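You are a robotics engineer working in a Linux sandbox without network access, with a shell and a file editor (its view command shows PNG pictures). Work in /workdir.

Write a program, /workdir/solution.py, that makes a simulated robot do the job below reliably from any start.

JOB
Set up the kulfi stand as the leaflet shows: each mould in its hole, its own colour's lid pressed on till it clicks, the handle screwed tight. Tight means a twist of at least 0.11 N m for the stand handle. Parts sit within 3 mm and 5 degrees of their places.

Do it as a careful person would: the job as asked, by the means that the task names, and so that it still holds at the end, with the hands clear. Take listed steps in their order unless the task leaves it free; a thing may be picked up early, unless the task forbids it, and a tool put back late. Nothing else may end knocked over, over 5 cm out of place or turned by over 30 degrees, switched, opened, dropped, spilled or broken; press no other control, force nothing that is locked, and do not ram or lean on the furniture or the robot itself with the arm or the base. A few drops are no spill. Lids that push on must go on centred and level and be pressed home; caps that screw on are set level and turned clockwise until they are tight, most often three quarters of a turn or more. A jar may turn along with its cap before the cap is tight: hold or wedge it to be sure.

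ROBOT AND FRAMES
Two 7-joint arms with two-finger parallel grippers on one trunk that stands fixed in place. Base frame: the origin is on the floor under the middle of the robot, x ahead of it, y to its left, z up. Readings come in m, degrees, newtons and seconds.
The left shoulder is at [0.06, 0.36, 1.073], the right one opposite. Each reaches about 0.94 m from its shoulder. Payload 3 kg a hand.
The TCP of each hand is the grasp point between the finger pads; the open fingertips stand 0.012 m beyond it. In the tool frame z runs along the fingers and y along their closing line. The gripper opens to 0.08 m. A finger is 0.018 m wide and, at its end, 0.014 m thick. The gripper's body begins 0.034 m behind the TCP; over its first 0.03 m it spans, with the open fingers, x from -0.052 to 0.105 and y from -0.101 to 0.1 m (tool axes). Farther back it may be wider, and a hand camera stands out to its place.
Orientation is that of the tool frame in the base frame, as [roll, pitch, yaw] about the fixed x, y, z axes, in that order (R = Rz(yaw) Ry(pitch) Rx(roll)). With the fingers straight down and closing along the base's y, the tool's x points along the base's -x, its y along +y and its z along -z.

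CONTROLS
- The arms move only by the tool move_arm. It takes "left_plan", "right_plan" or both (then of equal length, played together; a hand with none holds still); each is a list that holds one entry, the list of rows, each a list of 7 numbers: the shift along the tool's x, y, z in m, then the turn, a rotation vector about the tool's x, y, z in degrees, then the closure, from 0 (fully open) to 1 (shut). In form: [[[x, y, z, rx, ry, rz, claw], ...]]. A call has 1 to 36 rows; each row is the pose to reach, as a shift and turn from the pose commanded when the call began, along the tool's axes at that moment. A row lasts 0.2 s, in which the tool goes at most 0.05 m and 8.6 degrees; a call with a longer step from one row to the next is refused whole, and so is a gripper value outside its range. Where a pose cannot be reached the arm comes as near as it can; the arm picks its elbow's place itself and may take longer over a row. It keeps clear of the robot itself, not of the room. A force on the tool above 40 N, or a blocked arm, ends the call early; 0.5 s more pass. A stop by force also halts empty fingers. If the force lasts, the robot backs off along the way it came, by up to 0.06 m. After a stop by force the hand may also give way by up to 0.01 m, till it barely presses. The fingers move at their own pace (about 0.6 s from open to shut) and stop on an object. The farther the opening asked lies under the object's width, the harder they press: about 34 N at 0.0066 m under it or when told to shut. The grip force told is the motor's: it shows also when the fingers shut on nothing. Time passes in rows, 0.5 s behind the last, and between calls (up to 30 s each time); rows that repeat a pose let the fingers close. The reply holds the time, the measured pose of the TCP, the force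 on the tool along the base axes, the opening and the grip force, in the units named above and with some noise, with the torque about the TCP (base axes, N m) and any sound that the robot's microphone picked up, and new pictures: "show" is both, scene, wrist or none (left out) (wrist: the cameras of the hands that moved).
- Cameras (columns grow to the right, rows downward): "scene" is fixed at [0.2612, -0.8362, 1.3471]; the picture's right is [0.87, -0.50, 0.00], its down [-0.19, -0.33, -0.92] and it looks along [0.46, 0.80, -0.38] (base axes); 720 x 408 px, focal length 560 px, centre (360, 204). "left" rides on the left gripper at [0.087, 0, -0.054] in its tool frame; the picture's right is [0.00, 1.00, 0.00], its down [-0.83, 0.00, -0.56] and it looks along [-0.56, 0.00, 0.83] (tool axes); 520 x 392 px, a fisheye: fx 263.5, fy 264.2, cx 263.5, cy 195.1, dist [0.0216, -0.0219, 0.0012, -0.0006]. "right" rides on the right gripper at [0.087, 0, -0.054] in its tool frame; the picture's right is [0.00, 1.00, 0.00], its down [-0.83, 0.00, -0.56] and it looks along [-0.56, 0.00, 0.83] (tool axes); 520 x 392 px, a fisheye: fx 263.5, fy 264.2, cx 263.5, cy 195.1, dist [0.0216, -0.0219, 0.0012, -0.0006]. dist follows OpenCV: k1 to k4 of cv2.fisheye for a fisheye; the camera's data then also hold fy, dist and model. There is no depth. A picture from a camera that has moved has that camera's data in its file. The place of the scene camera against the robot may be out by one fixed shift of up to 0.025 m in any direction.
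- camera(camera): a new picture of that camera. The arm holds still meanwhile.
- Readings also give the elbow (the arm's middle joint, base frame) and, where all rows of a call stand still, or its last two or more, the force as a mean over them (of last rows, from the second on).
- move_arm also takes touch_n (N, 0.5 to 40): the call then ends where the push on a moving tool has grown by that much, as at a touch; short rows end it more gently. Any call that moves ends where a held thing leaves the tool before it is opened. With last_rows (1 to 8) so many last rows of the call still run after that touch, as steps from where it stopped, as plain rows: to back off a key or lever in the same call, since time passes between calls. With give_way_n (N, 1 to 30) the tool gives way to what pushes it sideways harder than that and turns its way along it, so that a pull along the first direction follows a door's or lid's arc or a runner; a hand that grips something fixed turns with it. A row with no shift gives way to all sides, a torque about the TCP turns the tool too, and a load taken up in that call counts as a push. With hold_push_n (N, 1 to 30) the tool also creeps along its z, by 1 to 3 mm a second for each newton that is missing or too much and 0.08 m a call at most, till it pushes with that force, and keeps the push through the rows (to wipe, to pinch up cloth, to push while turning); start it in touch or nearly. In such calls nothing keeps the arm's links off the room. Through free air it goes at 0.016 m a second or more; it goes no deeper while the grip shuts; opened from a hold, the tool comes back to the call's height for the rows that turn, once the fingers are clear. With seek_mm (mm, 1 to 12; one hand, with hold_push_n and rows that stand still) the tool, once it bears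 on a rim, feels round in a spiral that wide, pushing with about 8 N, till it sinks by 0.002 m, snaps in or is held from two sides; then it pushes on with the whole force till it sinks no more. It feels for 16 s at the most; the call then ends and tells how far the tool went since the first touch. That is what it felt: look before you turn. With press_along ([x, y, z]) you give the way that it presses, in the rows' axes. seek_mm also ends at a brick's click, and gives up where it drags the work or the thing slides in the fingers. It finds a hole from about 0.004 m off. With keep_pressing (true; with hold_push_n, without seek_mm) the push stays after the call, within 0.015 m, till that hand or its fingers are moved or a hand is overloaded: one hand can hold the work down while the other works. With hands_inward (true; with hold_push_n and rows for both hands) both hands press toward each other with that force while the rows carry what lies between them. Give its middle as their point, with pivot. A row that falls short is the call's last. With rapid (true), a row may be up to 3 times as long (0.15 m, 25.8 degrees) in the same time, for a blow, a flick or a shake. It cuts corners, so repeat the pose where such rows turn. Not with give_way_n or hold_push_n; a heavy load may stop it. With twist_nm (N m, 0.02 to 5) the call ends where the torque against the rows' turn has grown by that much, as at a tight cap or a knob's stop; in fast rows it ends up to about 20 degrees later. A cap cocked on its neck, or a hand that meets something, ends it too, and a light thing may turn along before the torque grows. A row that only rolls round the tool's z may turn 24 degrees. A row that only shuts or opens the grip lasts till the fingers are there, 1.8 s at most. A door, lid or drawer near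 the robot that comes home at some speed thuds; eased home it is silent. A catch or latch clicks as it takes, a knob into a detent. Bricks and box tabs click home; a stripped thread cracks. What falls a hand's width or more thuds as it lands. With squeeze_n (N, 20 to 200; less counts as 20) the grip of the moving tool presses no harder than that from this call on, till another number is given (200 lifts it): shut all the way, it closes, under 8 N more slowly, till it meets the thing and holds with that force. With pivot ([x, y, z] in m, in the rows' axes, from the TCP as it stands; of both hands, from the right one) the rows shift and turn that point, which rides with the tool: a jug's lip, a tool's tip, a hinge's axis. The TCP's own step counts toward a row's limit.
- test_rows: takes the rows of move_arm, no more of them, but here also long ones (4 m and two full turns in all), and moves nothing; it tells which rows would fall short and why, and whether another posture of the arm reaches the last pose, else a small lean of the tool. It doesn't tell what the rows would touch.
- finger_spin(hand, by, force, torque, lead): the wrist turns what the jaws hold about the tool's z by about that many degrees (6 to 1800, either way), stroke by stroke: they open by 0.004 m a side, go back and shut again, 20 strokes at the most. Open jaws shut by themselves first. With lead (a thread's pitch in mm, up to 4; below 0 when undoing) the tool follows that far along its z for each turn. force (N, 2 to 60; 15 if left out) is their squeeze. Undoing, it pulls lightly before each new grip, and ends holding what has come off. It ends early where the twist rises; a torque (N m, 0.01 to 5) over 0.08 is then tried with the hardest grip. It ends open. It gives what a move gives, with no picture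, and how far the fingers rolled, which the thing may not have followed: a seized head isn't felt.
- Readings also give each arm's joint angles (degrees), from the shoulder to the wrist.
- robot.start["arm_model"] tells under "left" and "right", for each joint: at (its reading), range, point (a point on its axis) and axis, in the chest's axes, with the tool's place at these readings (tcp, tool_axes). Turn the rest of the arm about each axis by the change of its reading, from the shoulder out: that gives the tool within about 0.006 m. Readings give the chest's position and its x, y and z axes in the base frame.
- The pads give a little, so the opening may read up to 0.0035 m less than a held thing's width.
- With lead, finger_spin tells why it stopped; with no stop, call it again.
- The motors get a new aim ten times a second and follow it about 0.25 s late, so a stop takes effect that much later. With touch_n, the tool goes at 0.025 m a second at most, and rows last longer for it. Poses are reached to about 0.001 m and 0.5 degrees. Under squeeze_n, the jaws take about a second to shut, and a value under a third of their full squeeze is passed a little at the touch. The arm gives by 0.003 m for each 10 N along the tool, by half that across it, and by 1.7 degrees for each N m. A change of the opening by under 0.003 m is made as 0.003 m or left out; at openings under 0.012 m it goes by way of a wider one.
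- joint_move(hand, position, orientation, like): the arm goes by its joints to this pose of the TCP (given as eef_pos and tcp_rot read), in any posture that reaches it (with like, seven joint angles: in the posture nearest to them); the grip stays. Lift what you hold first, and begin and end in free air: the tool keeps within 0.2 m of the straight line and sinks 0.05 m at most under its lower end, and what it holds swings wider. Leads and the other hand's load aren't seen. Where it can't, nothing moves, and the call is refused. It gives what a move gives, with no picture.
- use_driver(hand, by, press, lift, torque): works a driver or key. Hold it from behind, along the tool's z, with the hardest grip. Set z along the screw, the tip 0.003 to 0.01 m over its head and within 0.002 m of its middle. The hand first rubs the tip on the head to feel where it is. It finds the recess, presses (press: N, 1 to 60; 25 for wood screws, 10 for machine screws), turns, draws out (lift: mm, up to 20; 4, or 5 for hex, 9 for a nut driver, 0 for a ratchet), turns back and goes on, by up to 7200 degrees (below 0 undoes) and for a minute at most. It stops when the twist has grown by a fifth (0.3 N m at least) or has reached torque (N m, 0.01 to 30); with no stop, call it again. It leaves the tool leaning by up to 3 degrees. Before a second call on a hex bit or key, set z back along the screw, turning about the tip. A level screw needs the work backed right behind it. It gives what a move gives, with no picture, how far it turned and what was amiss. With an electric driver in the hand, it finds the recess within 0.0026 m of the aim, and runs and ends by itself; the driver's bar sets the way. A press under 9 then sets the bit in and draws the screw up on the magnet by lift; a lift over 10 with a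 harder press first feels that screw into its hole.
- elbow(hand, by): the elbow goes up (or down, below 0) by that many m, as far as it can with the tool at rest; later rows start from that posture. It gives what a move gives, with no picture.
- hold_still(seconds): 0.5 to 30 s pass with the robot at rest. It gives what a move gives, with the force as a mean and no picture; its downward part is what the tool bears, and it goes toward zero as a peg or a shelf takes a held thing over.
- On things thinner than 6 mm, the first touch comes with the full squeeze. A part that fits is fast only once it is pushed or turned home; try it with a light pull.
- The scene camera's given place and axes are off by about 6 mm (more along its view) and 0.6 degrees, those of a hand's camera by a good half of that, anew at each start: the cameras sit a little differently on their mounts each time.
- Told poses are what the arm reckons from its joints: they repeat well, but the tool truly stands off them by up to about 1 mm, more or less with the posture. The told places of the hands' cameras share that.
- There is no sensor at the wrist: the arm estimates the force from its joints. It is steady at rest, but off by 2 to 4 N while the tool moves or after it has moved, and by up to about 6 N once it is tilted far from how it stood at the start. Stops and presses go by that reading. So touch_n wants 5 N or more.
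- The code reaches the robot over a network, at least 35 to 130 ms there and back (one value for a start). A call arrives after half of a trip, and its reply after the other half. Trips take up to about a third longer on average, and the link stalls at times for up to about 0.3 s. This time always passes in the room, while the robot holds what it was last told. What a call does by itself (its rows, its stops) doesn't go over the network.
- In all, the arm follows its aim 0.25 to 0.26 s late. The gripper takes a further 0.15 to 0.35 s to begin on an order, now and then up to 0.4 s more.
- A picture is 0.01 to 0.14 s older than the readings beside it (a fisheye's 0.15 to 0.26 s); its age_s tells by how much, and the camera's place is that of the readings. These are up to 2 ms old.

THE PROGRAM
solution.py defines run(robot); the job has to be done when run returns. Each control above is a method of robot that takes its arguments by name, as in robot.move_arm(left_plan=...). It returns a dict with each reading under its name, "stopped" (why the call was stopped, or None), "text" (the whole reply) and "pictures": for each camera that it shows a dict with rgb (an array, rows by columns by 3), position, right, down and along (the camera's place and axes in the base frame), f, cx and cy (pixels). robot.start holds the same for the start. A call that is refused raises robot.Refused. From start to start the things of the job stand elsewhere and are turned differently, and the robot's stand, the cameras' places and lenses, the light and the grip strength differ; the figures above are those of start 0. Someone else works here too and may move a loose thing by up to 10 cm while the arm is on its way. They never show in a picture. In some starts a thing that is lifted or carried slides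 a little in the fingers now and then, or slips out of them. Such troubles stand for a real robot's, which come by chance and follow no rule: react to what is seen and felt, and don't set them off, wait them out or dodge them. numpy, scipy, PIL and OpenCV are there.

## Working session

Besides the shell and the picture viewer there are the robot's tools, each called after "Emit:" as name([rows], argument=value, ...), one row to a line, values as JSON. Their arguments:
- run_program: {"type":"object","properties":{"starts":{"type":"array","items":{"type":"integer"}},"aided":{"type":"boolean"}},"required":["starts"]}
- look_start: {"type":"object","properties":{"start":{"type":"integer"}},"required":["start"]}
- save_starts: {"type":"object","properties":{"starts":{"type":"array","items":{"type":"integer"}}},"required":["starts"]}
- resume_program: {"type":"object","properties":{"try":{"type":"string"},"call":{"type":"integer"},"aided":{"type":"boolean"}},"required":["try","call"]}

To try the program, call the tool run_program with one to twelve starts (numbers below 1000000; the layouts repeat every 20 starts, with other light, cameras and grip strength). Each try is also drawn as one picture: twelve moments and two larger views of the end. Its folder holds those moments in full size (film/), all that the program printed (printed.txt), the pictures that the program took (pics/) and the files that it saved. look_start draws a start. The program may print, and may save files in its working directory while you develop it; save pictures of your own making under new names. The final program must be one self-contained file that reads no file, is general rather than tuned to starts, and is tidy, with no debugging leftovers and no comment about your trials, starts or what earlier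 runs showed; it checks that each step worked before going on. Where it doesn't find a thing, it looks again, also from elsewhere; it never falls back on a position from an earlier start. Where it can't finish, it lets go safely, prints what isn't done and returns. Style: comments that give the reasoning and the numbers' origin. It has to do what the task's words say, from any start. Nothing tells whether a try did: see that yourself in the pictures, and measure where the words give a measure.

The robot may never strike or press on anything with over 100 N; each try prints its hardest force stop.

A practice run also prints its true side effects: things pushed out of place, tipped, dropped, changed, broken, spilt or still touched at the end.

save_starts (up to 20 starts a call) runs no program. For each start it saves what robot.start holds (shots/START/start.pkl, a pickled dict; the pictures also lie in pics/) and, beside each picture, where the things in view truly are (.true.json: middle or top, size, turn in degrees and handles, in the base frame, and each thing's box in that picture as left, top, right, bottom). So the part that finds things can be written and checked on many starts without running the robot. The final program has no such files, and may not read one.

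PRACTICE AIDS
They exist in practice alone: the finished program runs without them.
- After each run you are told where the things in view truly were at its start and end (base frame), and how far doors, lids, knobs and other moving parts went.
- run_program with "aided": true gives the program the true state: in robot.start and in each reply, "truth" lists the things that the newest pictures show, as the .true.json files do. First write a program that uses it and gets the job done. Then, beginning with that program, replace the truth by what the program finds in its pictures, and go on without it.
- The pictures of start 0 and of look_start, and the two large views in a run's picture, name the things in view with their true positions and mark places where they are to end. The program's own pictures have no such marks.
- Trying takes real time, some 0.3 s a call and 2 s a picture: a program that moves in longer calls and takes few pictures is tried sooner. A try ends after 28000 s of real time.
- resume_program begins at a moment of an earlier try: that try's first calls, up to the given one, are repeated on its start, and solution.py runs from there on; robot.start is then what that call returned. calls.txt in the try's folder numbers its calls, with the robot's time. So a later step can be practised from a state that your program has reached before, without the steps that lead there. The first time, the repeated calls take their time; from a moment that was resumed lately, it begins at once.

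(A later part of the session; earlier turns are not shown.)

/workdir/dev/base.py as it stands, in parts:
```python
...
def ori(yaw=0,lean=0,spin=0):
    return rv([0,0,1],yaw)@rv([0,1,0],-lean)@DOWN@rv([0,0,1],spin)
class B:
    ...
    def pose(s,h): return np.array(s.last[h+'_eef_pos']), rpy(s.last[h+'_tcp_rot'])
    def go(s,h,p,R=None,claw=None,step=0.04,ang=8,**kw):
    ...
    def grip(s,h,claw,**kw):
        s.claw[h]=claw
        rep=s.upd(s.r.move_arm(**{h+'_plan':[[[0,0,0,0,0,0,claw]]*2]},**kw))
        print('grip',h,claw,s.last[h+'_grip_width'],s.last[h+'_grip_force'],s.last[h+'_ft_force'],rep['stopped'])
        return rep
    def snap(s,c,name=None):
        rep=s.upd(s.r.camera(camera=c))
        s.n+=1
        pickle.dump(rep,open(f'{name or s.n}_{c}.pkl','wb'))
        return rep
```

Emit:
run_program(starts=[13], aided=true)

```text
start 13: the program ran to its end; ended at 26 s after 23 calls; force stops 0; side effects: none; picture: runs/003_start13/film.png
truly, at the start (base frame, m): kulfi stand middle [0.636, -0.032, 0.907], turned -89.0 degrees; green kulfi mould middle [0.683, 0.31, 0.882], turned -88.0 degrees; orange kulfi mould middle [0.683, 0.23, 0.882], turned -88.0 degrees; pink kulfi mould middle [0.683, 0.15, 0.882], turned -88.0 degrees; green kulfi mould middle [0.682, -0.27, 0.882], turned -88.0 degrees; orange kulfi mould middle [0.682, -0.35, 0.882], turned -88.0 degrees; pink kulfi mould middle [0.682, -0.19, 0.882], turned -88.0 degrees; green mould lid middle [0.578, 0.15, 0.873], turned 180.0 degrees; orange mould lid middle [0.578, 0.31, 0.873], turned 180.0 degrees; pink mould lid middle [0.578, 0.23, 0.873], turned 180.0 degrees; green mould lid middle [0.578, -0.27, 0.873], turned 180.0 degrees; orange mould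 lid middle [0.578, -0.35, 0.873], turned 180.0 degrees; pink mould lid middle [0.578, -0.19, 0.873], turned 180.0 degrees; stand handle middle [0.628, -0.478, 0.902], turned -177.0 degrees; grey tray middle [0.64, -0.27, 0.866], turned -90.0 degrees; blue tray middle [0.64, 0.23, 0.866], turned -90.0 degrees
truly, at the end (base frame, m): kulfi stand middle [0.636, -0.032, 0.907], turned -89.0 degrees; green kulfi mould middle [0.683, 0.31, 0.882], turned -88.0 degrees; orange kulfi mould middle [0.683, 0.23, 0.882], turned -88.0 degrees; pink kulfi mould middle [0.683, 0.15, 0.882], turned -88.0 degrees; green kulfi mould middle [0.682, -0.27, 0.882], turned -88.0 degrees; orange kulfi mould middle [0.682, -0.35, 0.882], turned -88.0 degrees; pink kulfi mould middle [0.682, -0.19, 0.882], turned -88.0 degrees; green mould lid middle [0.578, 0.15, 0.873], turned 180.0 degrees; orange mould lid middle [0.578, 0.31, 0.873], turned 180.0 degrees; pink mould lid middle [0.578, 0.23, 0.873], turned 180.0 degrees; green mould lid middle [0.578, -0.27, 0.873], turned 180.0 degrees; orange mould lid middle [0.578, -0.35, 0.873], turned 180.0 degrees; pink mould lid middle [0.578, -0.19, 0.873], turned 180.0 degrees; stand handle middle [0.628, -0.478, 0.902], turned -177.0 degrees; grey tray middle [0.64, -0.27, 0.866], turned -90.0 degrees; blue tray middle [0.64, 0.23, 0.866], turned -90.0 degrees
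truly, parts that move: kitchen scale tare button slides from 0 (shut) to 2 (open) mm: -0 at the start, -0 to -0 on the way, -0 at the end
.6, 15.3]
right_elbow: [0.093, -0.3458, 1.3979]
left joints allow a turn about the tool's z of: [220.0, -110.0]
chest position: [-0.0002, -0.0001, 1.073]
chest axes: [[1.0, 0.0, 0.0002], [0.0, 1.0, 0.0001], [-0.0002, -0.0001, 1.0]]
dict_keys(['stopped', 'text', 'time', 'left_eef_pos', 'left_tcp_rot', 'left_ft_force', 'left_ft_torque', 'left_grip_width', 'left_grip_force', 'left_joint angles', 'left_elbow', 'right_eef_pos', 'right_tcp_rot', 'right_ft_force', 'right_ft_torque', 'right_grip_width', 'right_grip_force', 'right_joint angles', 'right_elbow', "left joints allow a turn about the tool's z of", 'chest position', 'chest axes', 'truth', 'pictures'])
go right [ 0.666 -0.032  1.1  ] err [-0.3  0.3 -0.4] 0.14 stop None q [19.6, 25.6, 11.5, 79.4, -5.2, 75.6, 31.4] F [-2.0, -0.1, 0.9] w 0.08
taken
dict_keys(['stopped', 'text', 'taken', 'truth', 'pictures'])
go right [ 0.666 -0.032  1.03 ] err [0.4 0.4 0.3] 0.14 stop None q [19.5, 27.4, 11.1, 86.8, -5.6, 66.2, 31.7] F [-1.3, -2.5, 0.0] w 0.08
go right [ 0.636 -0.032  1.06 ] err [ 0.2 -0.2 -0.4] 0.46 stop None q [24.3, 11.4, 7.2, 112.4, -23.1, 36.8, 47.2] F [-1.2, -0.1, -0.3] w 0.08
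go right [ 0.7  -0.27  1.06] err [-0.2  0.5  0.8] 0.2 stop None q [5.8, 17.6, 2.4, 96.6, -0.6, 65.8, 8.3] F [-0.3, -1.3, 0.0] w 0.08
go right [ 0.7  -0.27  0.96] err [ 0.1 -0.9  0.8] 0.51 stop None q [6.1, 23.3, 2.1, 103.4, -1.5, 53.1, 9.0] F [-0.6, -1.3, 0.9] w 0.08
go right [ 0.68 -0.27  0.96] err [ 0.4 -1.   0.2] 0.32 stop None q [-6.1, 20.9, 15.4, 108.1, -6.8, 51.9, -77.8] F [1.0, -1.0, 0.1] w 0.08
go right [ 0.68 -0.27  1.02] err [ 0.4  0.5 -0.3] 0.22 stop None q [4.2, 16.2, 4.5, 104.8, -1.6, 59.1, 9.6] F [-0.6, -0.2, 0.1] w 0.08
go right [ 0.628 -0.478  1.02 ] err [ 0.1  1.6 -0.4] 0.22 stop None q [-8.2, 8.4, -3.4, 115.7, 0.4, 55.9, -11.9] F [-0.2, -0.2, 0.8] w 0.08
go right [ 0.6   -0.478  0.98 ] err [-0.5 -0.8  0.6] 0.24 stop None q [-9.2, 1.1, -2.0, 140.8, 19.7, 14.5, -29.1] F [0.5, 0.6, -0.8] w 0.08
go right [ 0.6  -0.27  1.06] err [-0.5 -0.4  0.1] 0.35 stop None q [0.8, 0.6, 8.7, 119.4, -0.3, 60.2, 9.5] F [-0.2, -1.5, 2.7] w 0.08
go right [ 0.58 -0.27  0.93] err [ 0.7  0.3 -1. ] 0.5 stop None q [1.3, 8.5, 8.5, 131.0, -1.4, 40.6, 11.0] F [0.9, 0.1, 1.9] w 0.08
go right [ 0.58 -0.27  1.1 ] err [-0.5  0.1  0.4] 0.33 stop None q [1.2, -4.8, 8.4, 119.6, 0.9, 65.2, 9.0] F [1.8, 0.4, -1.0] w 0.08
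go left [0.62 0.1  1.12] err [0.1 0.5 0.5] 0.37 stop None q [13.2, -3.0, 11.5, 127.4, -14.6, 21.8, 21.8] F [-1.1, -2.3, 1.4] w 0.08
```

```bash
cd /workdir; ls runs/003_start13 runs/003_start13/*/; head -c 5000 runs/003_start13/printed.txt; cat runs/003_start13/calls.txt | cut -c1-200
cat > dev/mont.py <<'EOF'
import sys,cv2,pickle,numpy as np
# usage: mont.py out scale cols files...
out,sc,cols=sys.argv[1],float(sys.argv[2]),int(sys.argv[3])
ims=[]
for f in sys.argv[4:]:
    if f.endswith('.pkl'):
        r=pickle.load(open(f,'rb')); p=list(r['pictures'].values())[0] if 'pictures' in r else r
        im=p['rgb'][:,:,::-1]
    else: im=cv2.imread(f)
    if im.shape[1]==520: im=im[::-1,::-1]
    im=cv2.resize(im,None,fx=sc*520/im.shape[1],fy=sc*520/im.shape[1],interpolation=cv2.INTER_CUBIC)
    H=int(392*sc+1);W=int(520*sc+1); c=np.zeros((H,W,3),np.uint8); c[:im.shape[0],:im.shape[1]]=im[:H,:W]
    cv2.putText(c,f.split('/')[-1][:-4],(5,H-8),0,0.5,(0,255,255),1)
    ims.append(c)
while len(ims)%cols: ims.append(np.zeros_like(ims[0]))
cv2.imwrite(out,np.vstack([np.hstack(ims[k:k+cols]) for k in range(0,len(ims),cols)]))
EOF
cd runs/003_start13; python3 ../../dev/mont.py ../../v/a.png 1.7 2 1_right.pkl 2_right.pkl 3_right.pkl 4_right.pkl;  python3 ../../dev/mont.py ../../v/b.png 1.7 2 5_right.pkl 7_right.pkl 8_right.pkl 9_left.pkl
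```

```text
runs/003_start13:
1_right.pkl
2_right.pkl
3_right.pkl
4_right.pkl
5_right.pkl
6_right.pkl
7_right.pkl
8_right.pkl
9_left.pkl
calls.txt
film
film.png
pics
printed.txt
solution.py

runs/003_start13/film/:
00_0s.png
01_0s.png
02_5s.png
03_5s.png
04_12s.png
05_12s.png
06_17s.png
07_17s.png
08_23s.png
09_23s.png
10_26s.png
11_26s.png

runs/003_start13/pics/:
000_left.json
000_left.png
000_right.json
000_right.png
000_scene.json
000_scene.png
003_right.json
003_right.png
005_right.json
005_right.png
008_right.json
008_right.png
011_right.json
011_right.png
014_right.json
014_right.png
018_right.json
018_right.png
020_right.json
020_right.png
024_right.json
024_right.png
027_left.json
027_left.png
[{'name': 'kulfi stand', 'centre': [0.636, -0.032, 0.907], 'size': [0.178, 0.178, 0.094], 'yaw': -89.0, 'tilt': 0, 'foot_top_z': [0.86, 0.954]}, {'name': 'green kulfi mould', 'centre': [0.683, 0.31, 0.882], 'size': [0.046, 0.046, 0.088], 'yaw': -88.0, 'tilt': 81, 'foot_top_z': [0.847, 0.916]}, {'name': 'orange kulfi mould', 'centre': [0.683, 0.23, 0.882], 'size': [0.046, 0.046, 0.088], 'yaw': -88.0, 'tilt': 81, 'foot_top_z': [0.847, 0.916]}, {'name': 'pink kulfi mould', 'centre': [0.683, 0.15, 0.882], 'size': [0.046, 0.046, 0.088], 'yaw': -88.0, 'tilt': 81, 'foot_top_z': [0.847, 0.916]}, {'name': 'green kulfi mould', 'centre': [0.682, -0.27, 0.882], 'size': [0.046, 0.046, 0.088], 'yaw': -88.0, 'tilt': 81, 'foot_top_z': [0.847, 0.916]}, {'name': 'orange kulfi mould', 'centre': [0.682, -0.35, 0.882], 'size': [0.046, 0.046, 0.088], 'yaw': -88.0, 'tilt': 81, 'foot_top_z': [0.847, 0.916]}, {'name': 'pink kulfi mould', 'centre': [0.682, -0.19, 0.882], 'size': [0.046, 0.046, 0.088], 'yaw': -88.0, 'tilt': 81, 'foot_top_z': [0.847, 0.916]}, {'name': 'green mould lid', 'centre': [0.578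, 0.15, 0.873], 'size': [0.046, 0.046, 0.018], 'yaw': 180.0, 'tilt': 0, 'foot_top_z': [0.864, 0.881]}, {'name': 'orange mould lid', 'centre': [0.578, 0.31, 0.873], 'size': [0.046, 0.046, 0.018], 'yaw': 180.0, 'tilt': 0, 'foot_top_z': [0.864, 0.881]}, {'name': 'pink mould lid', 'centre': [0.578, 0.23, 0.873], 'size': [0.046, 0.046, 0.018], 'yaw': 180.0, 'tilt': 0, 'foot_top_z': [0.864, 0.881]}, {'name': 'green mould lid', 'centre': [0.578, -0.27, 0.873], 'size': [0.046, 0.046, 0.018], 'yaw': 180.0, 'tilt': 0, 'foot_top_z': [0.864, 0.881]}, {'name': 'orange mould lid', 'centre': [0.578, -0.35, 0.873], 'size': [0.046, 0.046, 0.018], 'yaw': 180.0, 'tilt': 0, 'foot_top_z': [0.864, 0.881]}, {'name': 'pink mould lid', 'centre': [0.578, -0.19, 0.873], 'size': [0.046, 0.046, 0.018], 'yaw': 180.0, 'tilt': 0, 'foot_top_z': [0.864, 0.881]}, {'name': 'stand handle', 'centre': [0.628, -0.478, 0.902], 'size': [0.032, 0.032, 0.075], 'yaw': -177.0, 'tilt': 0, 'foot_top_z': [0.865, 0.94]}, {'name': 'grey tray', 'centre': [0.64, -0.27, 0.866], 'size': [0.25, 0.205, 0.013], 'yaw': -90.0, 'tilt': 0, 'foot_top_z': [0.86, 0.873]}, {'name': 'blue tray', 'centre': [0.64, 0.23, 0.866], 'size': [0.25, 0.205, 0.013], 'yaw': -90.0, 'tilt': 0, 'foot_top_z': [0.86, 0.873]}]
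go left [0.55 0.3  1.15] err [-0.9  0.3 -0.3] 0.17 stop None q [7.6, -12.1, -0.7, 120.4, 0.0, 71.7, 6.8] F [-0.7, -0.8, 0.9] w 0.08
time: 1.4
left_eef_pos: [0.5491, 0.3003, 1.1497]
left_tcp_rot: [-179.9, -0.1, 179.9]
left_ft_force: [-0.7, -0.8, 0.9]
left_ft_torque: [0.09, 0.02, -0.13]
left_grip_width: 0.08
left_grip_force: 0.0
left_joint angles: [7.6, -12.1, -0.7, 120.4, 0.0, 71.7, 6.8]
left_elbow: [0.075, 0.3589, 1.399]
right_eef_pos: [0.5539, -0.2201, 1.1412]
right_tcp_rot: [-180.0, 0.1, 179.9]
right_ft_force: [-0.2, 0.7, 1.0]
right_ft_torque: [0.09, -0.01, -0.07]
right_grip_width: 0.08
right_grip_force: 0.0
right_joint angles: [10.1, -8.4, 5.4, 117.7, 0.9, 70.6, 15.3]
right_elbow: [0.093, -0.3458, 1.3979]
left joints allow a turn about the tool's z of: [220.0, -110.0]
chest position: [-0.0002, -0.0001, 1.073]
chest axes: [[1.0, 0.0, 0.0002], [0.0, 1.0, 0.0001], [-0.0002, -0.0001, 1.0]]
dict_keys(['stopped', 'text', 'time', 'left_eef_pos', 'left_tcp_rot', 'left_ft_force', 'left_ft_torque', 'left_grip_width', 'left_grip_force', 'left_joint angles', 'left_elbow', 'right_eef_pos', 'right_tcp_rot', 'right_ft_force', 'right_ft_torque', 'right_grip_width', 'right_grip_force', 'right_joint angles', 'right_elbow', "left joints allow a turn about the tool's z of", 'chest position', 'chest axes', 'truth', 'pictures'])
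go right [ 0.666 -0.032  1.1  ] err [-0.3  0.3 -0.4] 0.14 stop None q [19.6, 25.6, 11.5, 79.4, -5.2, 75.6, 31.4] F [-2.0, -0.1, 0.9] w 0.08
taken
dict_keys(['stopped', 'text', 'taken', 'truth', 'pictures'])
go right [ 0.666 -0.032  1.03 ] err [0.4 0.4 0.3] 0.14 stop None q [19.5, 27.4, 11.1, 86.8, -5.6, 66.2, 31.7] F [-1.3, -2.5, 0.0] w 0.08
go right [ 0.636 -0.032  1.06 ] err [ 0.2 -0.2 -0.4] 0.46 stop None q [24.3, 11.4, 7.2, 112.4, -23.1, 36.8, 47.2] F [-1.2, -0.1, -0.3] w 0.08
go right [ 0.7  -0.27  1.06] err [-0.2  0.5  0.8] 0.2 stop None q [5.8, 17.6, 2.4, 96.6, -0.6, 65.8, 8.3] F [-0.3, -1.3, 0.0] w 0.08
go right [ 0.7  -0.27  0.96] err [ 0.1 -0.9  0.8] 0.51 stop None q [6.1, 23.3, 2.1, 103.4, -1.5, 53.1, 9.0] F [-0.6, -1.3, 0.9] w 0.08
go right [ 0.68 -0.27  0.96] err [ 0.4 -1.   0.2] 0.32 stop None q [-6.1, 20.9, 15.4, 108.1, -6.8, 51.9, -77.8] F [1.0, -1.0, 0.1] w 0.08
go right [ 0.68 -0.27  1.02] err [ 0.4  0.5 -0.3] 0.22 stop None q [4.2, 16.2, 4.5, 104.8, -1.6, 59.1, 9.6] F [-0.6, -0.2, 0.1] w 0.08
go right [ 0.628 -0.478  1.02 ] err [ 0.1  1.6 -0.4] 0.22 stop None q [-8.2, 8.4, -3.4, 115.7, 0.4, 55.9, -11.9] F [-0.2, -0.2, 0.8] w 0.08
go right [ 0.6   -0.478  0.98 ] err [-0.5 -0.8  0.6] 0.24 stop None q [-9.2, 1.1, -2.0, 140.8, 19.7, 14.5, -29.1] F [0.5, 0.6, -0.8] w 0.08
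go ri1 1.4 s move_arm
2 3.1 s move_arm
3 3.1 s camera
4 4.1 s move_arm
5 4.1 s camera
6 5.5 s move_arm
7 5.5 s camera
8 7.5 s move_arm
9 8.6 s move_arm
10 8.7 s camera
11 11.6 s move_arm
12 11.7 s camera
13 14.6 s move_arm
14 17.2 s move_arm
15 17.3 s camera
16 19.5 s move_arm
17 19.5 s camera
18 21.3 s move_arm
19 22.6 s move_arm
20 22.6 s camera
21 24.2 s move_arm
22 25.9 s move_arm
23 26.0 s camera
```

View /workdir/v/a.png

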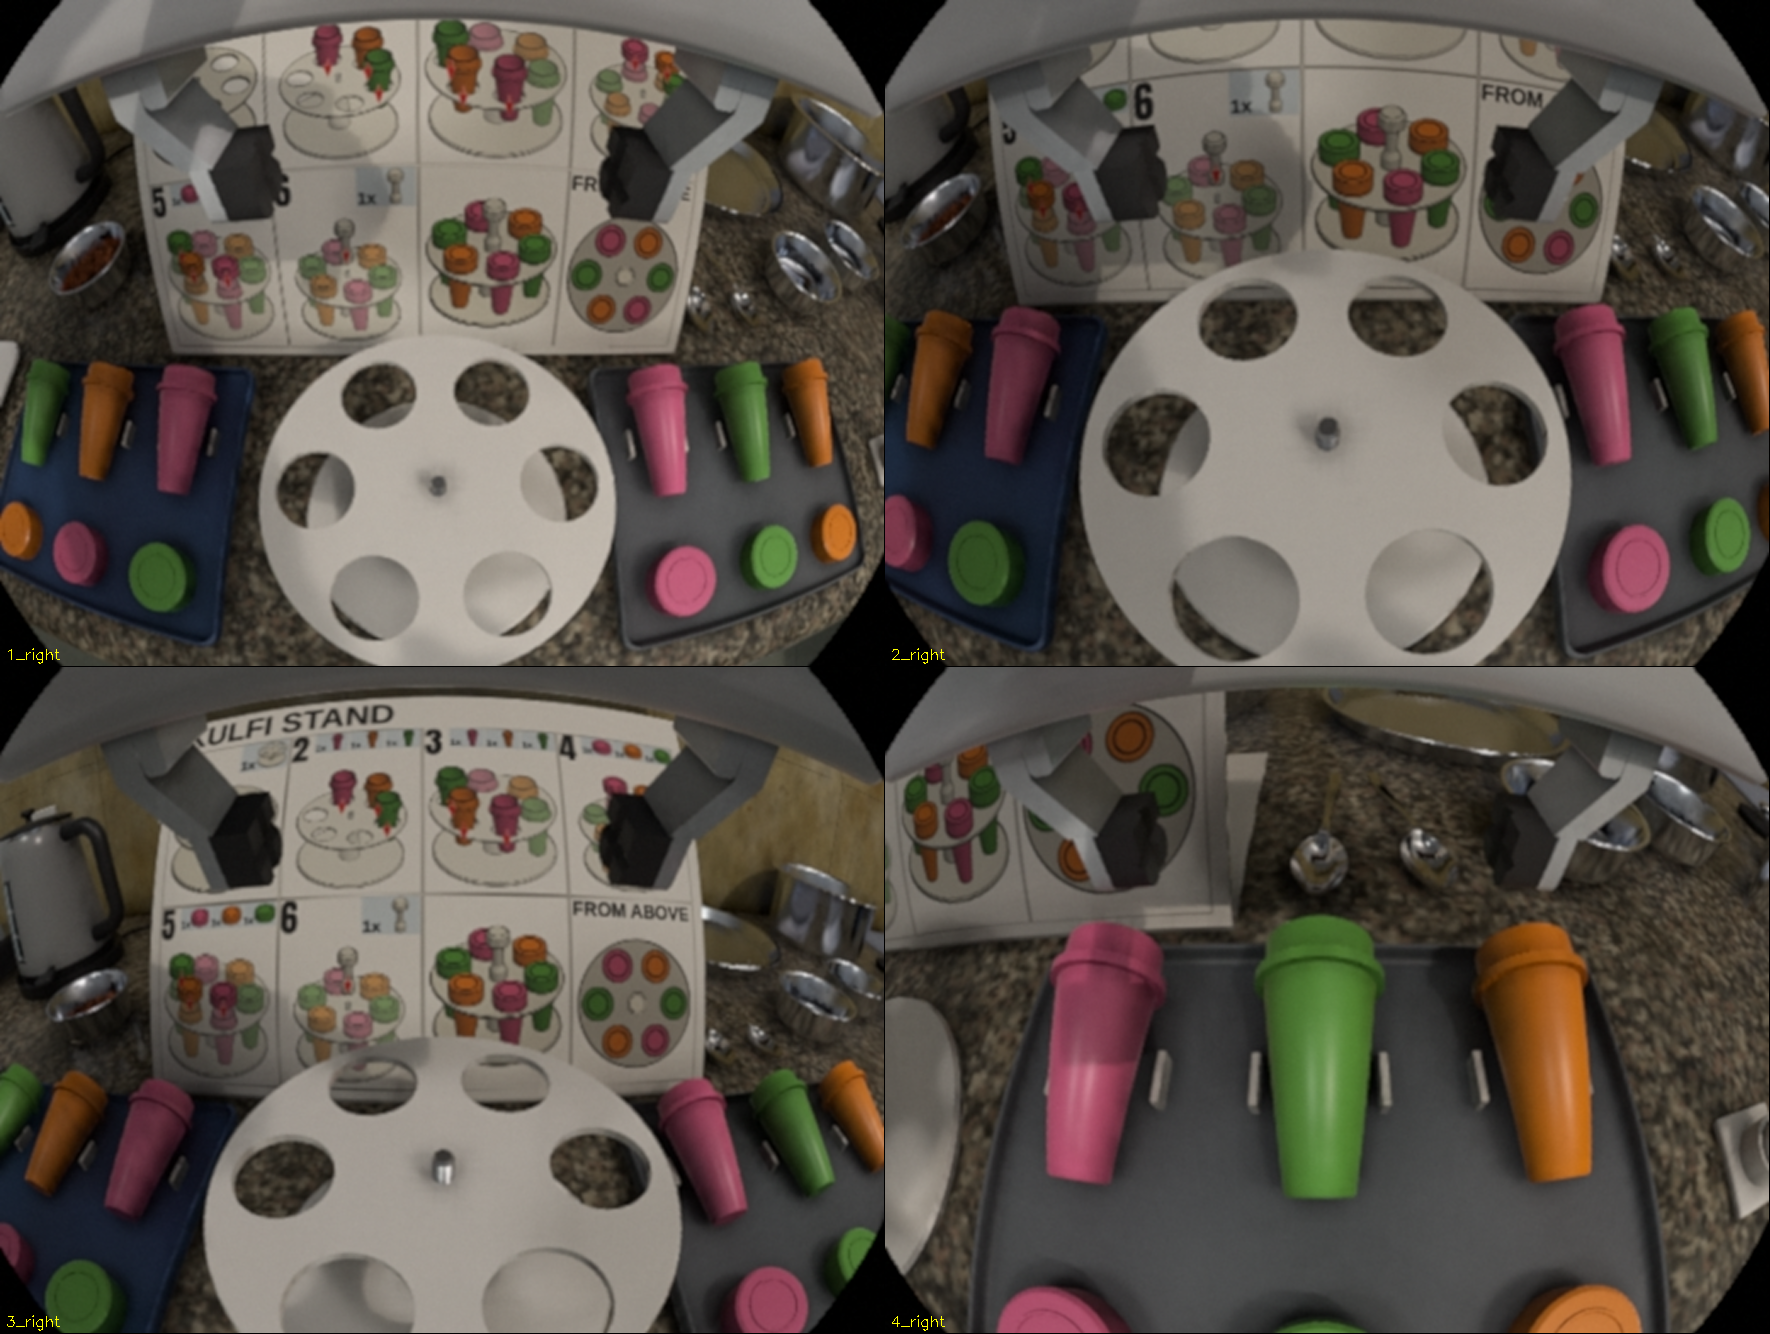

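View /workdir/v/b.png

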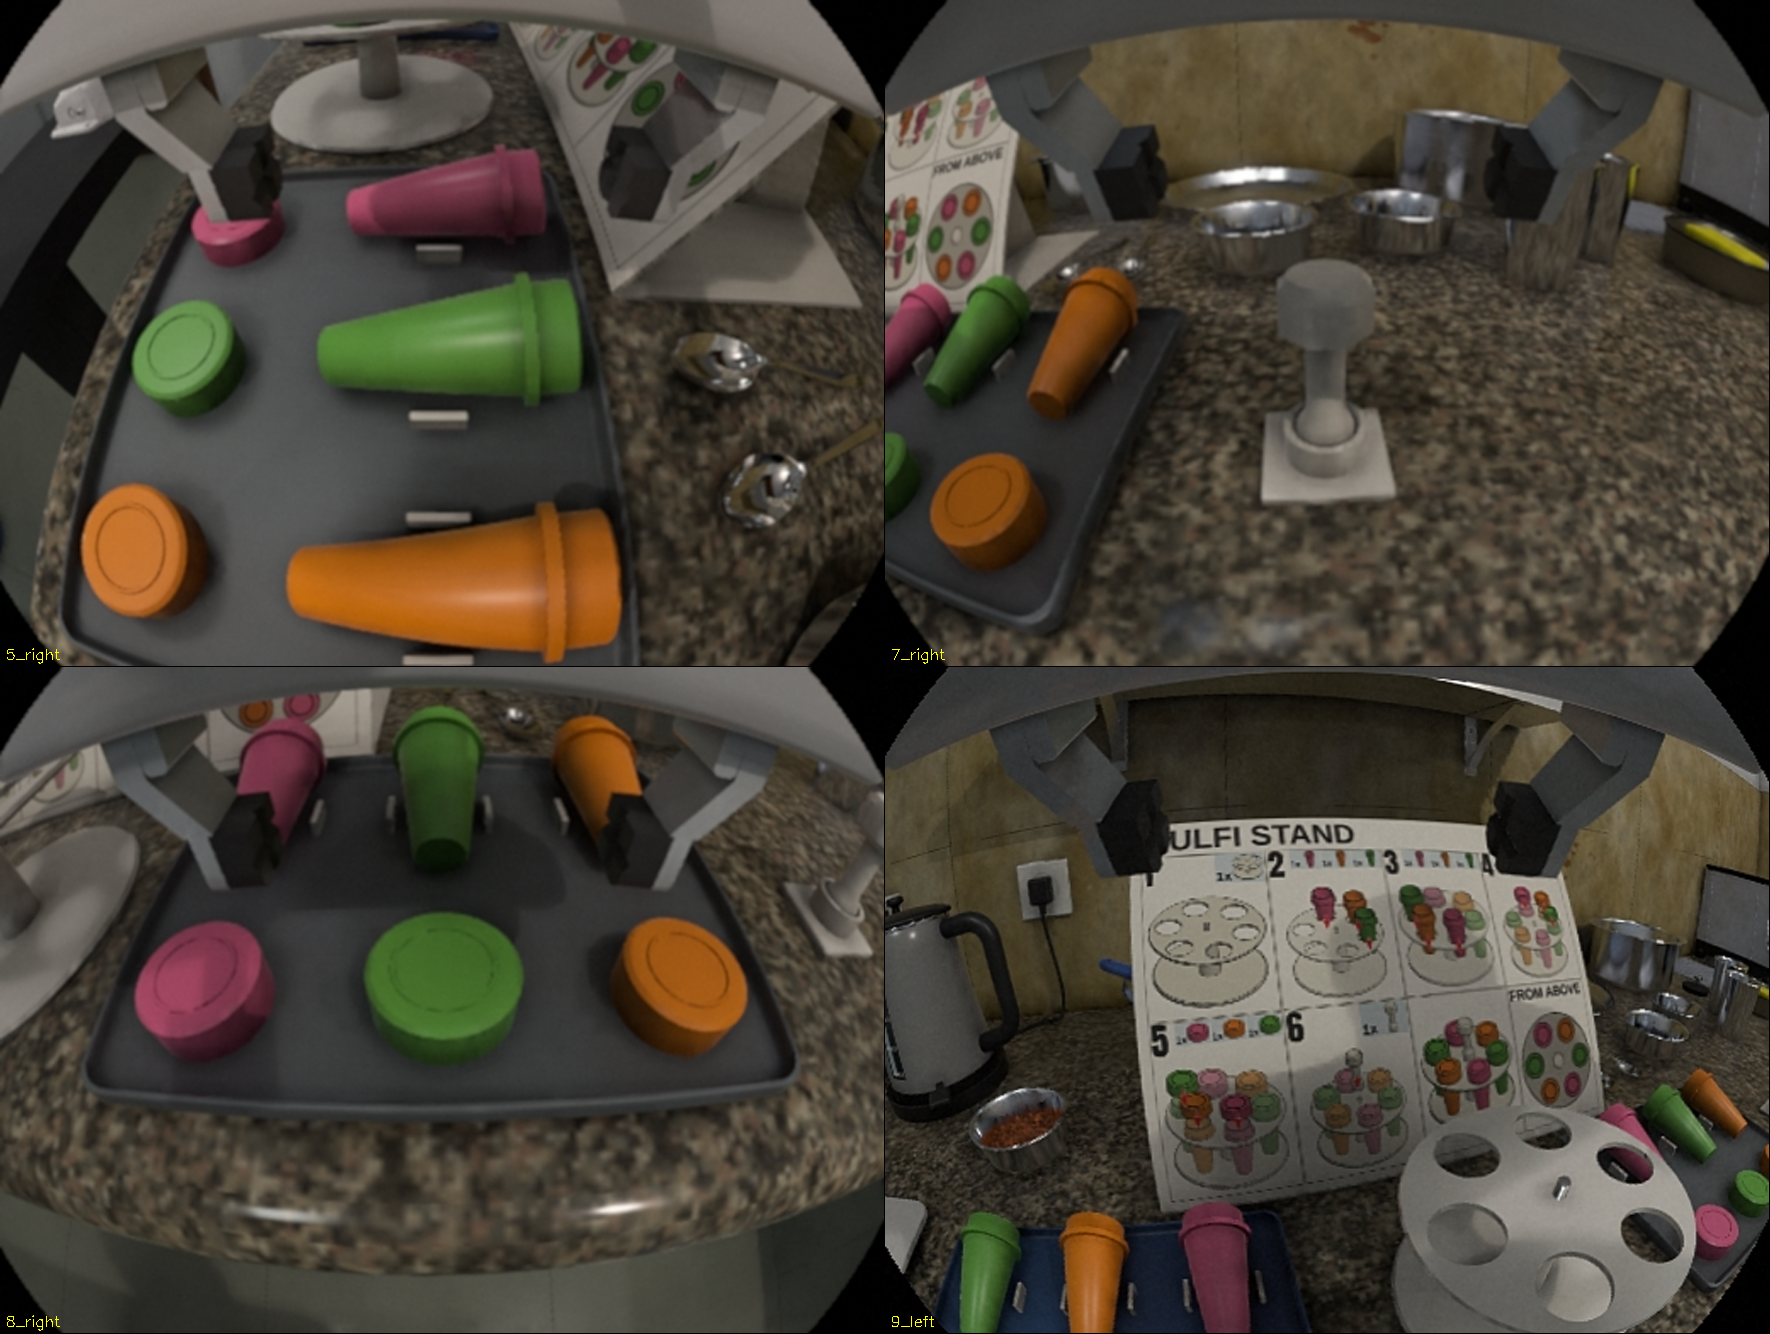

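```bash
cd /workdir; cat > dev/cam.py <<'EOF'
import numpy as np, cv2, pickle
def load(f):
    r=pickle.load(open(f,'rb')); return list(r['pictures'].values())[0]
def axes(c): return np.array([c['right'],c['down'],c['along']],float)
def project(c,P):
    X=(np.asarray(P,float)-c['position'])@axes(c).T
    if 'dist' not in c:
        return np.stack([c['cx']+c['f']*X[...,0]/X[...,2],c['cy']+c['f']*X[...,1]/X[...,2]],-1)
    r=np.hypot(X[...,0],X[...,1])+1e-12; t=np.arctan2(r,X[...,2]); k=c['dist']
    d=t*(1+k[0]*t**2+k[1]*t**4+k[2]*t**6+k[3]*t**8)/r
    return np.stack([c['cx']+c['f']*d*X[...,0],c['cy']+c['fy']*d*X[...,1]],-1)
def rays(c,uv):
    uv=np.asarray(uv,float)
    x=(uv[...,0]-c['cx'])/c['f']; y=(uv[...,1]-c['cy'])/c.get('fy',c['f'])
    if 'dist' in c:
        d=np.hypot(x,y)+1e-12; t=d.copy(); k=c['dist']
        for _ in range(8): t=d/(1+k[0]*t**2+k[1]*t**4+k[2]*t**6+k[3]*t**8)
        v=np.stack([np.sin(t)*x/d,np.sin(t)*y/d,np.cos(t)],-1)
    else:
        v=np.stack([x,y,np.ones_like(x)],-1); v/=np.linalg.norm(v,axis=-1,keepdims=True)
    return v@axes(c)
def onz(c,uv,z):
    v=rays(c,uv); return c['position']+v*((z-c['position'][2])/v[...,2:3])
def ortho(c,o,a,b,n,res):
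    i,j=np.meshgrid(np.arange(n[0])-n[0]/2,np.arange(n[1])-n[1]/2)
    P=np.array(o)+i[...,None]*res*np.array(a)+j[...,None]*res*np.array(b)
    uv=project(c,P).astype(np.float32)
    return cv2.remap(c['rgb'],uv[...,0],uv[...,1],cv2.INTER_CUBIC)
def grid(im,res,step=0.01):
    im=im[:,:,::-1].copy(); H,W=im.shape[:2]; s=step/res
    for k in range(-30,31):
        x=int(round(W/2+k*s)); y=int(round(H/2+k*s))
        col=(0,0,255) if k==0 else (255,255,0)
        if 0<=x<W: im[::4,x]=col
        if 0<=y<H: im[y,::4]=col
    return im
EOF
cat > /tmp/m.py <<'EOF'
import sys; sys.path.insert(0,'/workdir/dev')
from cam import *
D='/workdir/runs/003_start13/'
ims=[]
for n in ('1_right','2_right','3_right','9_left'):
    c=load(D+n+'.pkl')
    ims.append(grid(ortho(c,[0.636,-0.032,0.942],[0,-1,0],[-1,0,0],(700,700),0.0003),0.0003))
cv2.imwrite('/workdir/v/a.png',np.vstack([np.hstack(ims[:2]),np.hstack(ims[2:])]))
c=load(D+'5_right.pkl')
a=np.array([np.cos(np.radians(9)),0,np.sin(np.radians(9))])
o=np.array([0.682,-0.35,0.882]); v=o-c['position']; b=np.cross(a,v); b/=np.linalg.norm(b)
im1=grid(ortho(c,o,a,b,(1100,600),0.0001),0.0001)
c=load(D+'7_right.pkl'); a=np.array([0,0,1.]);o=np.array([0.628,-0.478,0.902]); v=o-c['position']; b=np.cross(a,v); b/=np.linalg.norm(b)
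im2=grid(ortho(c,o,a,b,(1100,600),0.0001),0.0001)
cv2.imwrite('/workdir/v/b.png',np.vstack([im1,im2]))
EOF
python3 /tmp/m.py
```

```text
(no output)
```

View /workdir/v/a.png

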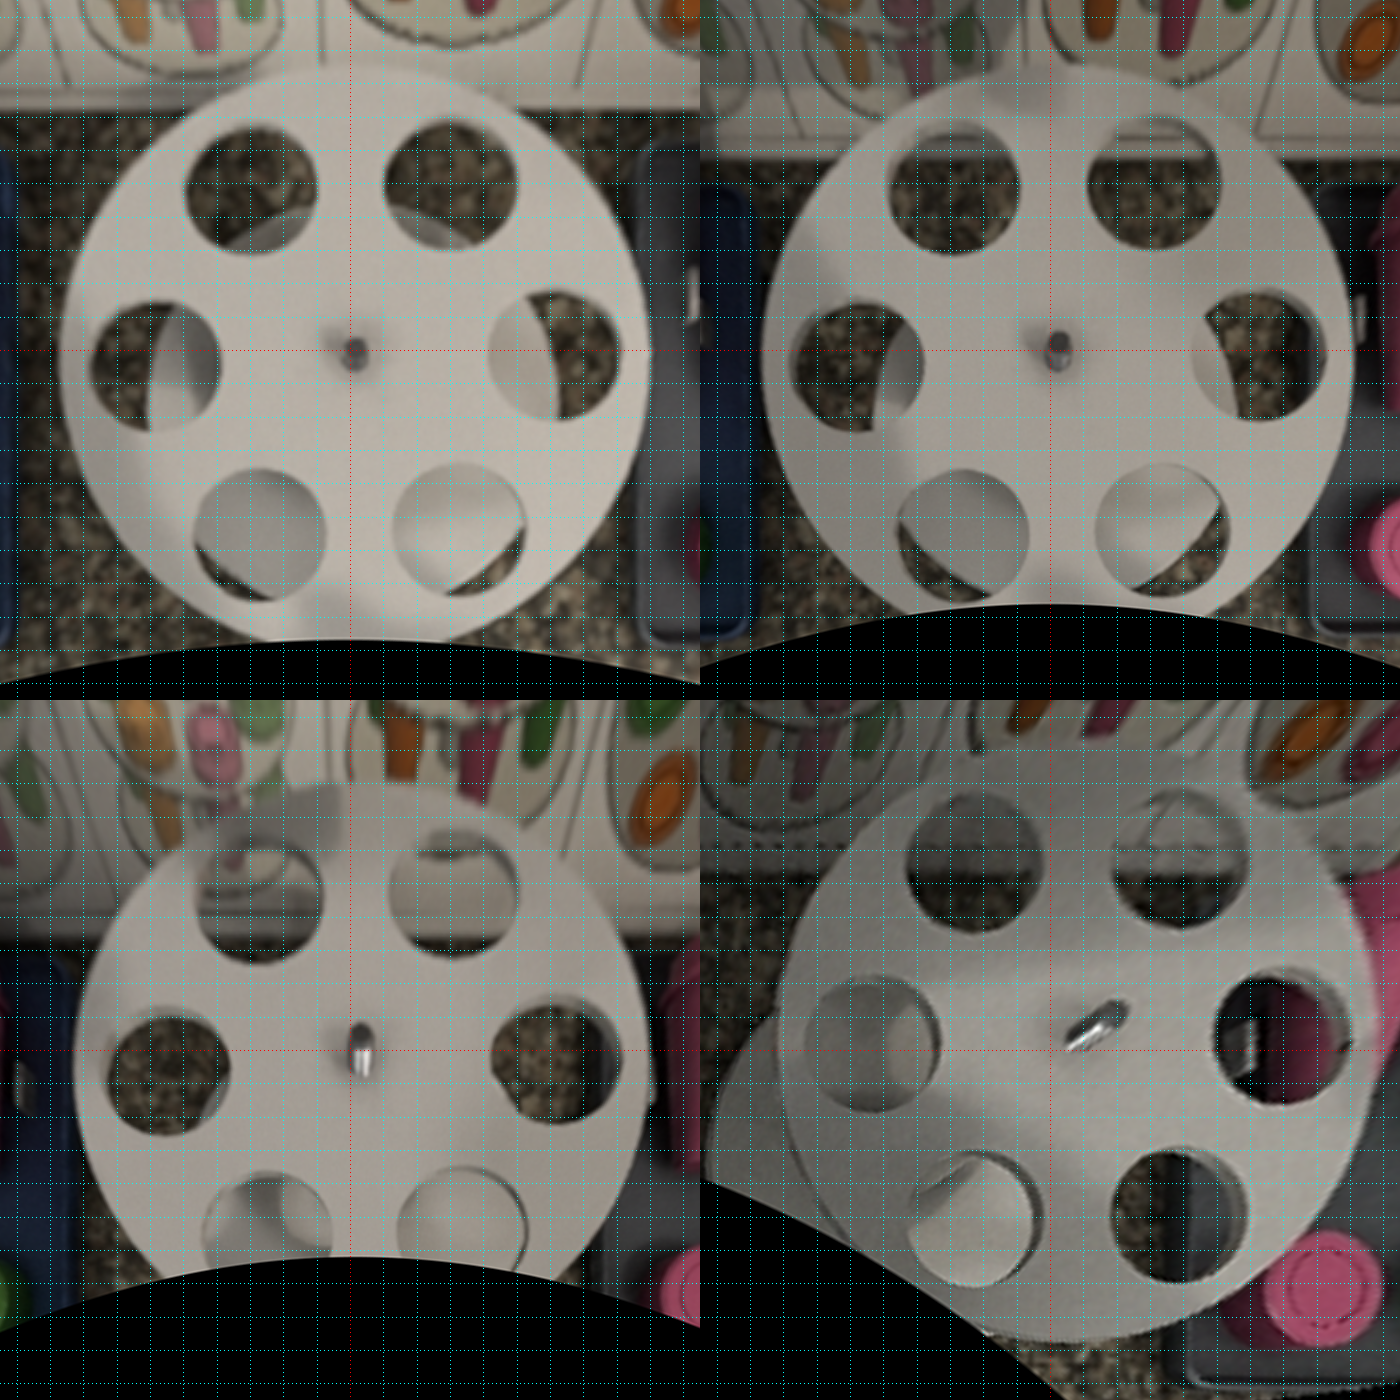

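View /workdir/v/b.png

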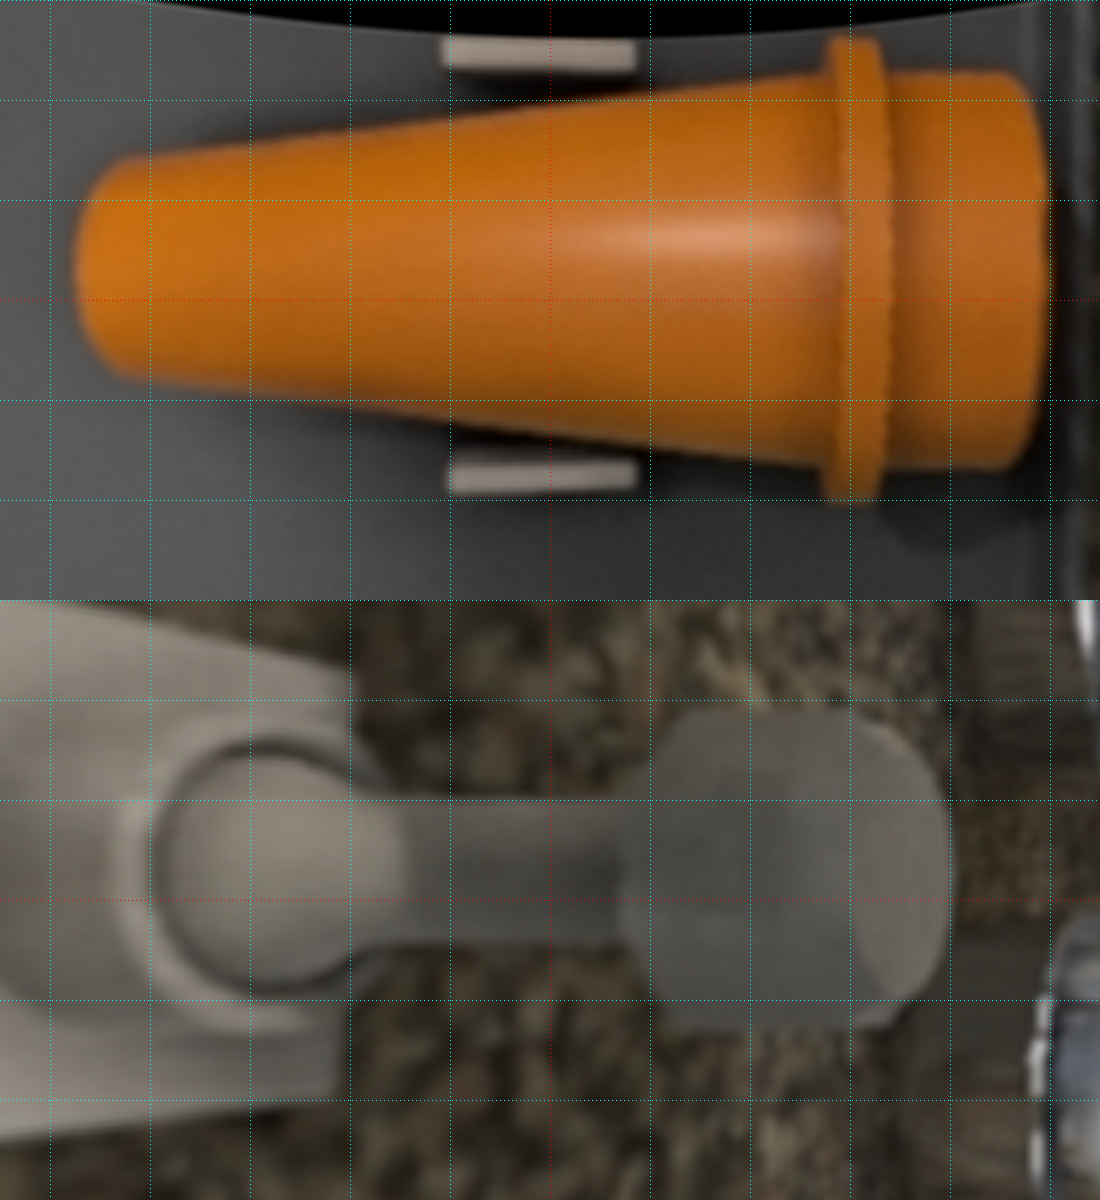

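```bash
cd /workdir && cat > dev/e2.py <<'EOF'
def thing(b,name,near):
    L=[t for t in b.last['truth'] if t['name']==name]
    return min(L,key=lambda t:np.linalg.norm(np.array(t['centre'][:2])-near[:2]))
def tr(b,name,near):
    try: print('TRUE',thing(b,name,np.array(near)))
    except Exception as e: print('no truth',name)
def run(robot):
    b=B(robot)
    st=thing(b,'kulfi stand',np.array([0.7,0,0])); S=np.array(st['centre']); S[2]=0.942
    m=thing(b,'pink kulfi mould',np.array([0.7,-0.3,0])); M=np.array(m['centre'])
    up=np.array([np.cos(np.radians(9)),0,np.sin(np.radians(9))])
    G=M+up*0.010+[0,0,0.003]
    Rg=ori(0,10)
    b.go('left',[0.55,0.25,1.15],ori())
    b.go('right',G-Rg[:,2]*0.08,Rg,claw=0.3); b.snap('right')
    b.go('right',G,Rg,step=0.02); 
    b.grip('right',1); b.snap('right')
    p,R=b.pose('right')
    mouth_g=R.T@(M+up*0.044-p); ax_g=R.T@(-up)
    b.go('right',G+[-0.02,0,0.1],Rg); b.snap('right'); tr(b,'pink kulfi mould',G)
    H=np.array([S[0]-0.04,S[1]-0.0,1.06])
    Rh=ori(90,55)
    b.go('right',[H[0]-0.05,H[1]-0.12,1.07],ori(45,25))
    r=b.go('right',H,Rh); print(r['text']); b.snap('right'); tr(b,'pink kulfi mould',H)
    p,R=b.pose('right')
    mouth=p+R@mouth_g; ax=R@ax_g
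    print('mouth',mouth,'ax',ax)
    lean=np.degrees(np.arctan2(-ax[1],-ax[2]))+15
    Rt=ori(-90,lean); print('lean',lean)
    T=mouth-ax*0.001
    b.go('left',T-ax*0.1,Rt,claw=0.2)
    b.go('left',T-ax*0.04,Rt); b.snap('left'); b.snap('scene')
    r=b.go('left',T,Rt,step=0.015); print(r['text']); b.snap('left'); b.snap('right'); b.snap('scene')
    b.grip('left',1); print(b.last['text'])
    b.grip('right',0.2); print(b.last['text'])
    p,R=b.pose('right')
    b.go('right',p-R[:,2]*0.08); b.snap('left'); tr(b,'pink kulfi mould',H)
    b.go('right',[0.55,-0.3,1.1],ori())
    a=np.radians(st['yaw']+90+30); hole=S+0.06*np.array([np.cos(a),np.sin(a),0])
    Rp=ori(-20,15)
    b.go('left',hole+[-0.03,0,0.105],Rp)
    b.go('left',hole+[0,0,0.105],Rp); b.snap('left'); b.snap('scene'); tr(b,'pink kulfi mould',hole)
    b.go('left',hole+[0,0,0.04],Rp,step=0.02); b.snap('left'); tr(b,'pink kulfi mould',hole)
    r=b.go('left',hole+[0,0,0.012],Rp,step=0.004,touch_n=6); print(r['text']); b.snap('left'); tr(b,'pink kulfi mould',hole); tr(b,'kulfi stand',hole)
    b.grip('left',0.4); print(b.last['text'])
    b.go('left',hole+[0,0,0.07],Rp); b.snap('left'); b.snap('scene'); tr(b,'pink kulfi mould',hole); tr(b,'kulfi stand',hole)
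    # lid
    l=thing(b,'pink mould lid',np.array([0.7,0.3,0])) if any(t['name']=='pink mould lid' and t['centre'][1]>0 for t in b.last['truth']) else None
    l=[t for t in robot.start['truth'] if t['name']=='pink mould lid' and t['centre'][1]>0][0]
    L=np.array(l['centre']); L[2]=0.882
    Rl=ori(0,15)
    b.go('left',L+[0,0,0.13],Rl,claw=0.2)
    b.go('left',L+[0,0,0.06],Rl); b.snap('left')
    b.go('left',L+[0,0,0.0],Rl,step=0.02); b.grip('left',1); b.snap('left')
    b.go('left',L+[0,0,0.125],Rl); b.snap('left'); tr(b,'pink mould lid',L)
    b.go('left',hole+[0,0,0.06],Rp); b.snap('left'); tr(b,'pink mould lid',hole)
    b.go('left',hole+[0,0,0.045],Rp); b.snap('left'); tr(b,'pink mould lid',hole)
    for z in np.arange(0.042,0.010,-0.002):
        r=b.go('left',hole+[0,0,z],Rp); 
        print([l for l in r['text'].split('\n') if not l.startswith(('left_','right_','chest','time','left j'))])
        if abs(b.last['left_ft_force'][2])>28: break
    b.snap('left'); tr(b,'pink mould lid',hole); tr(b,'kulfi stand',hole)
    b.grip('left',0.3)
    b.go('left',hole+[0,0,0.07],Rp); b.snap('left'); b.snap('scene'); tr(b,'pink mould lid',hole); tr(b,'kulfi stand',hole)
EOF
cat dev/base.py dev/e2.py > solution.py
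```

```text
(no output)
```

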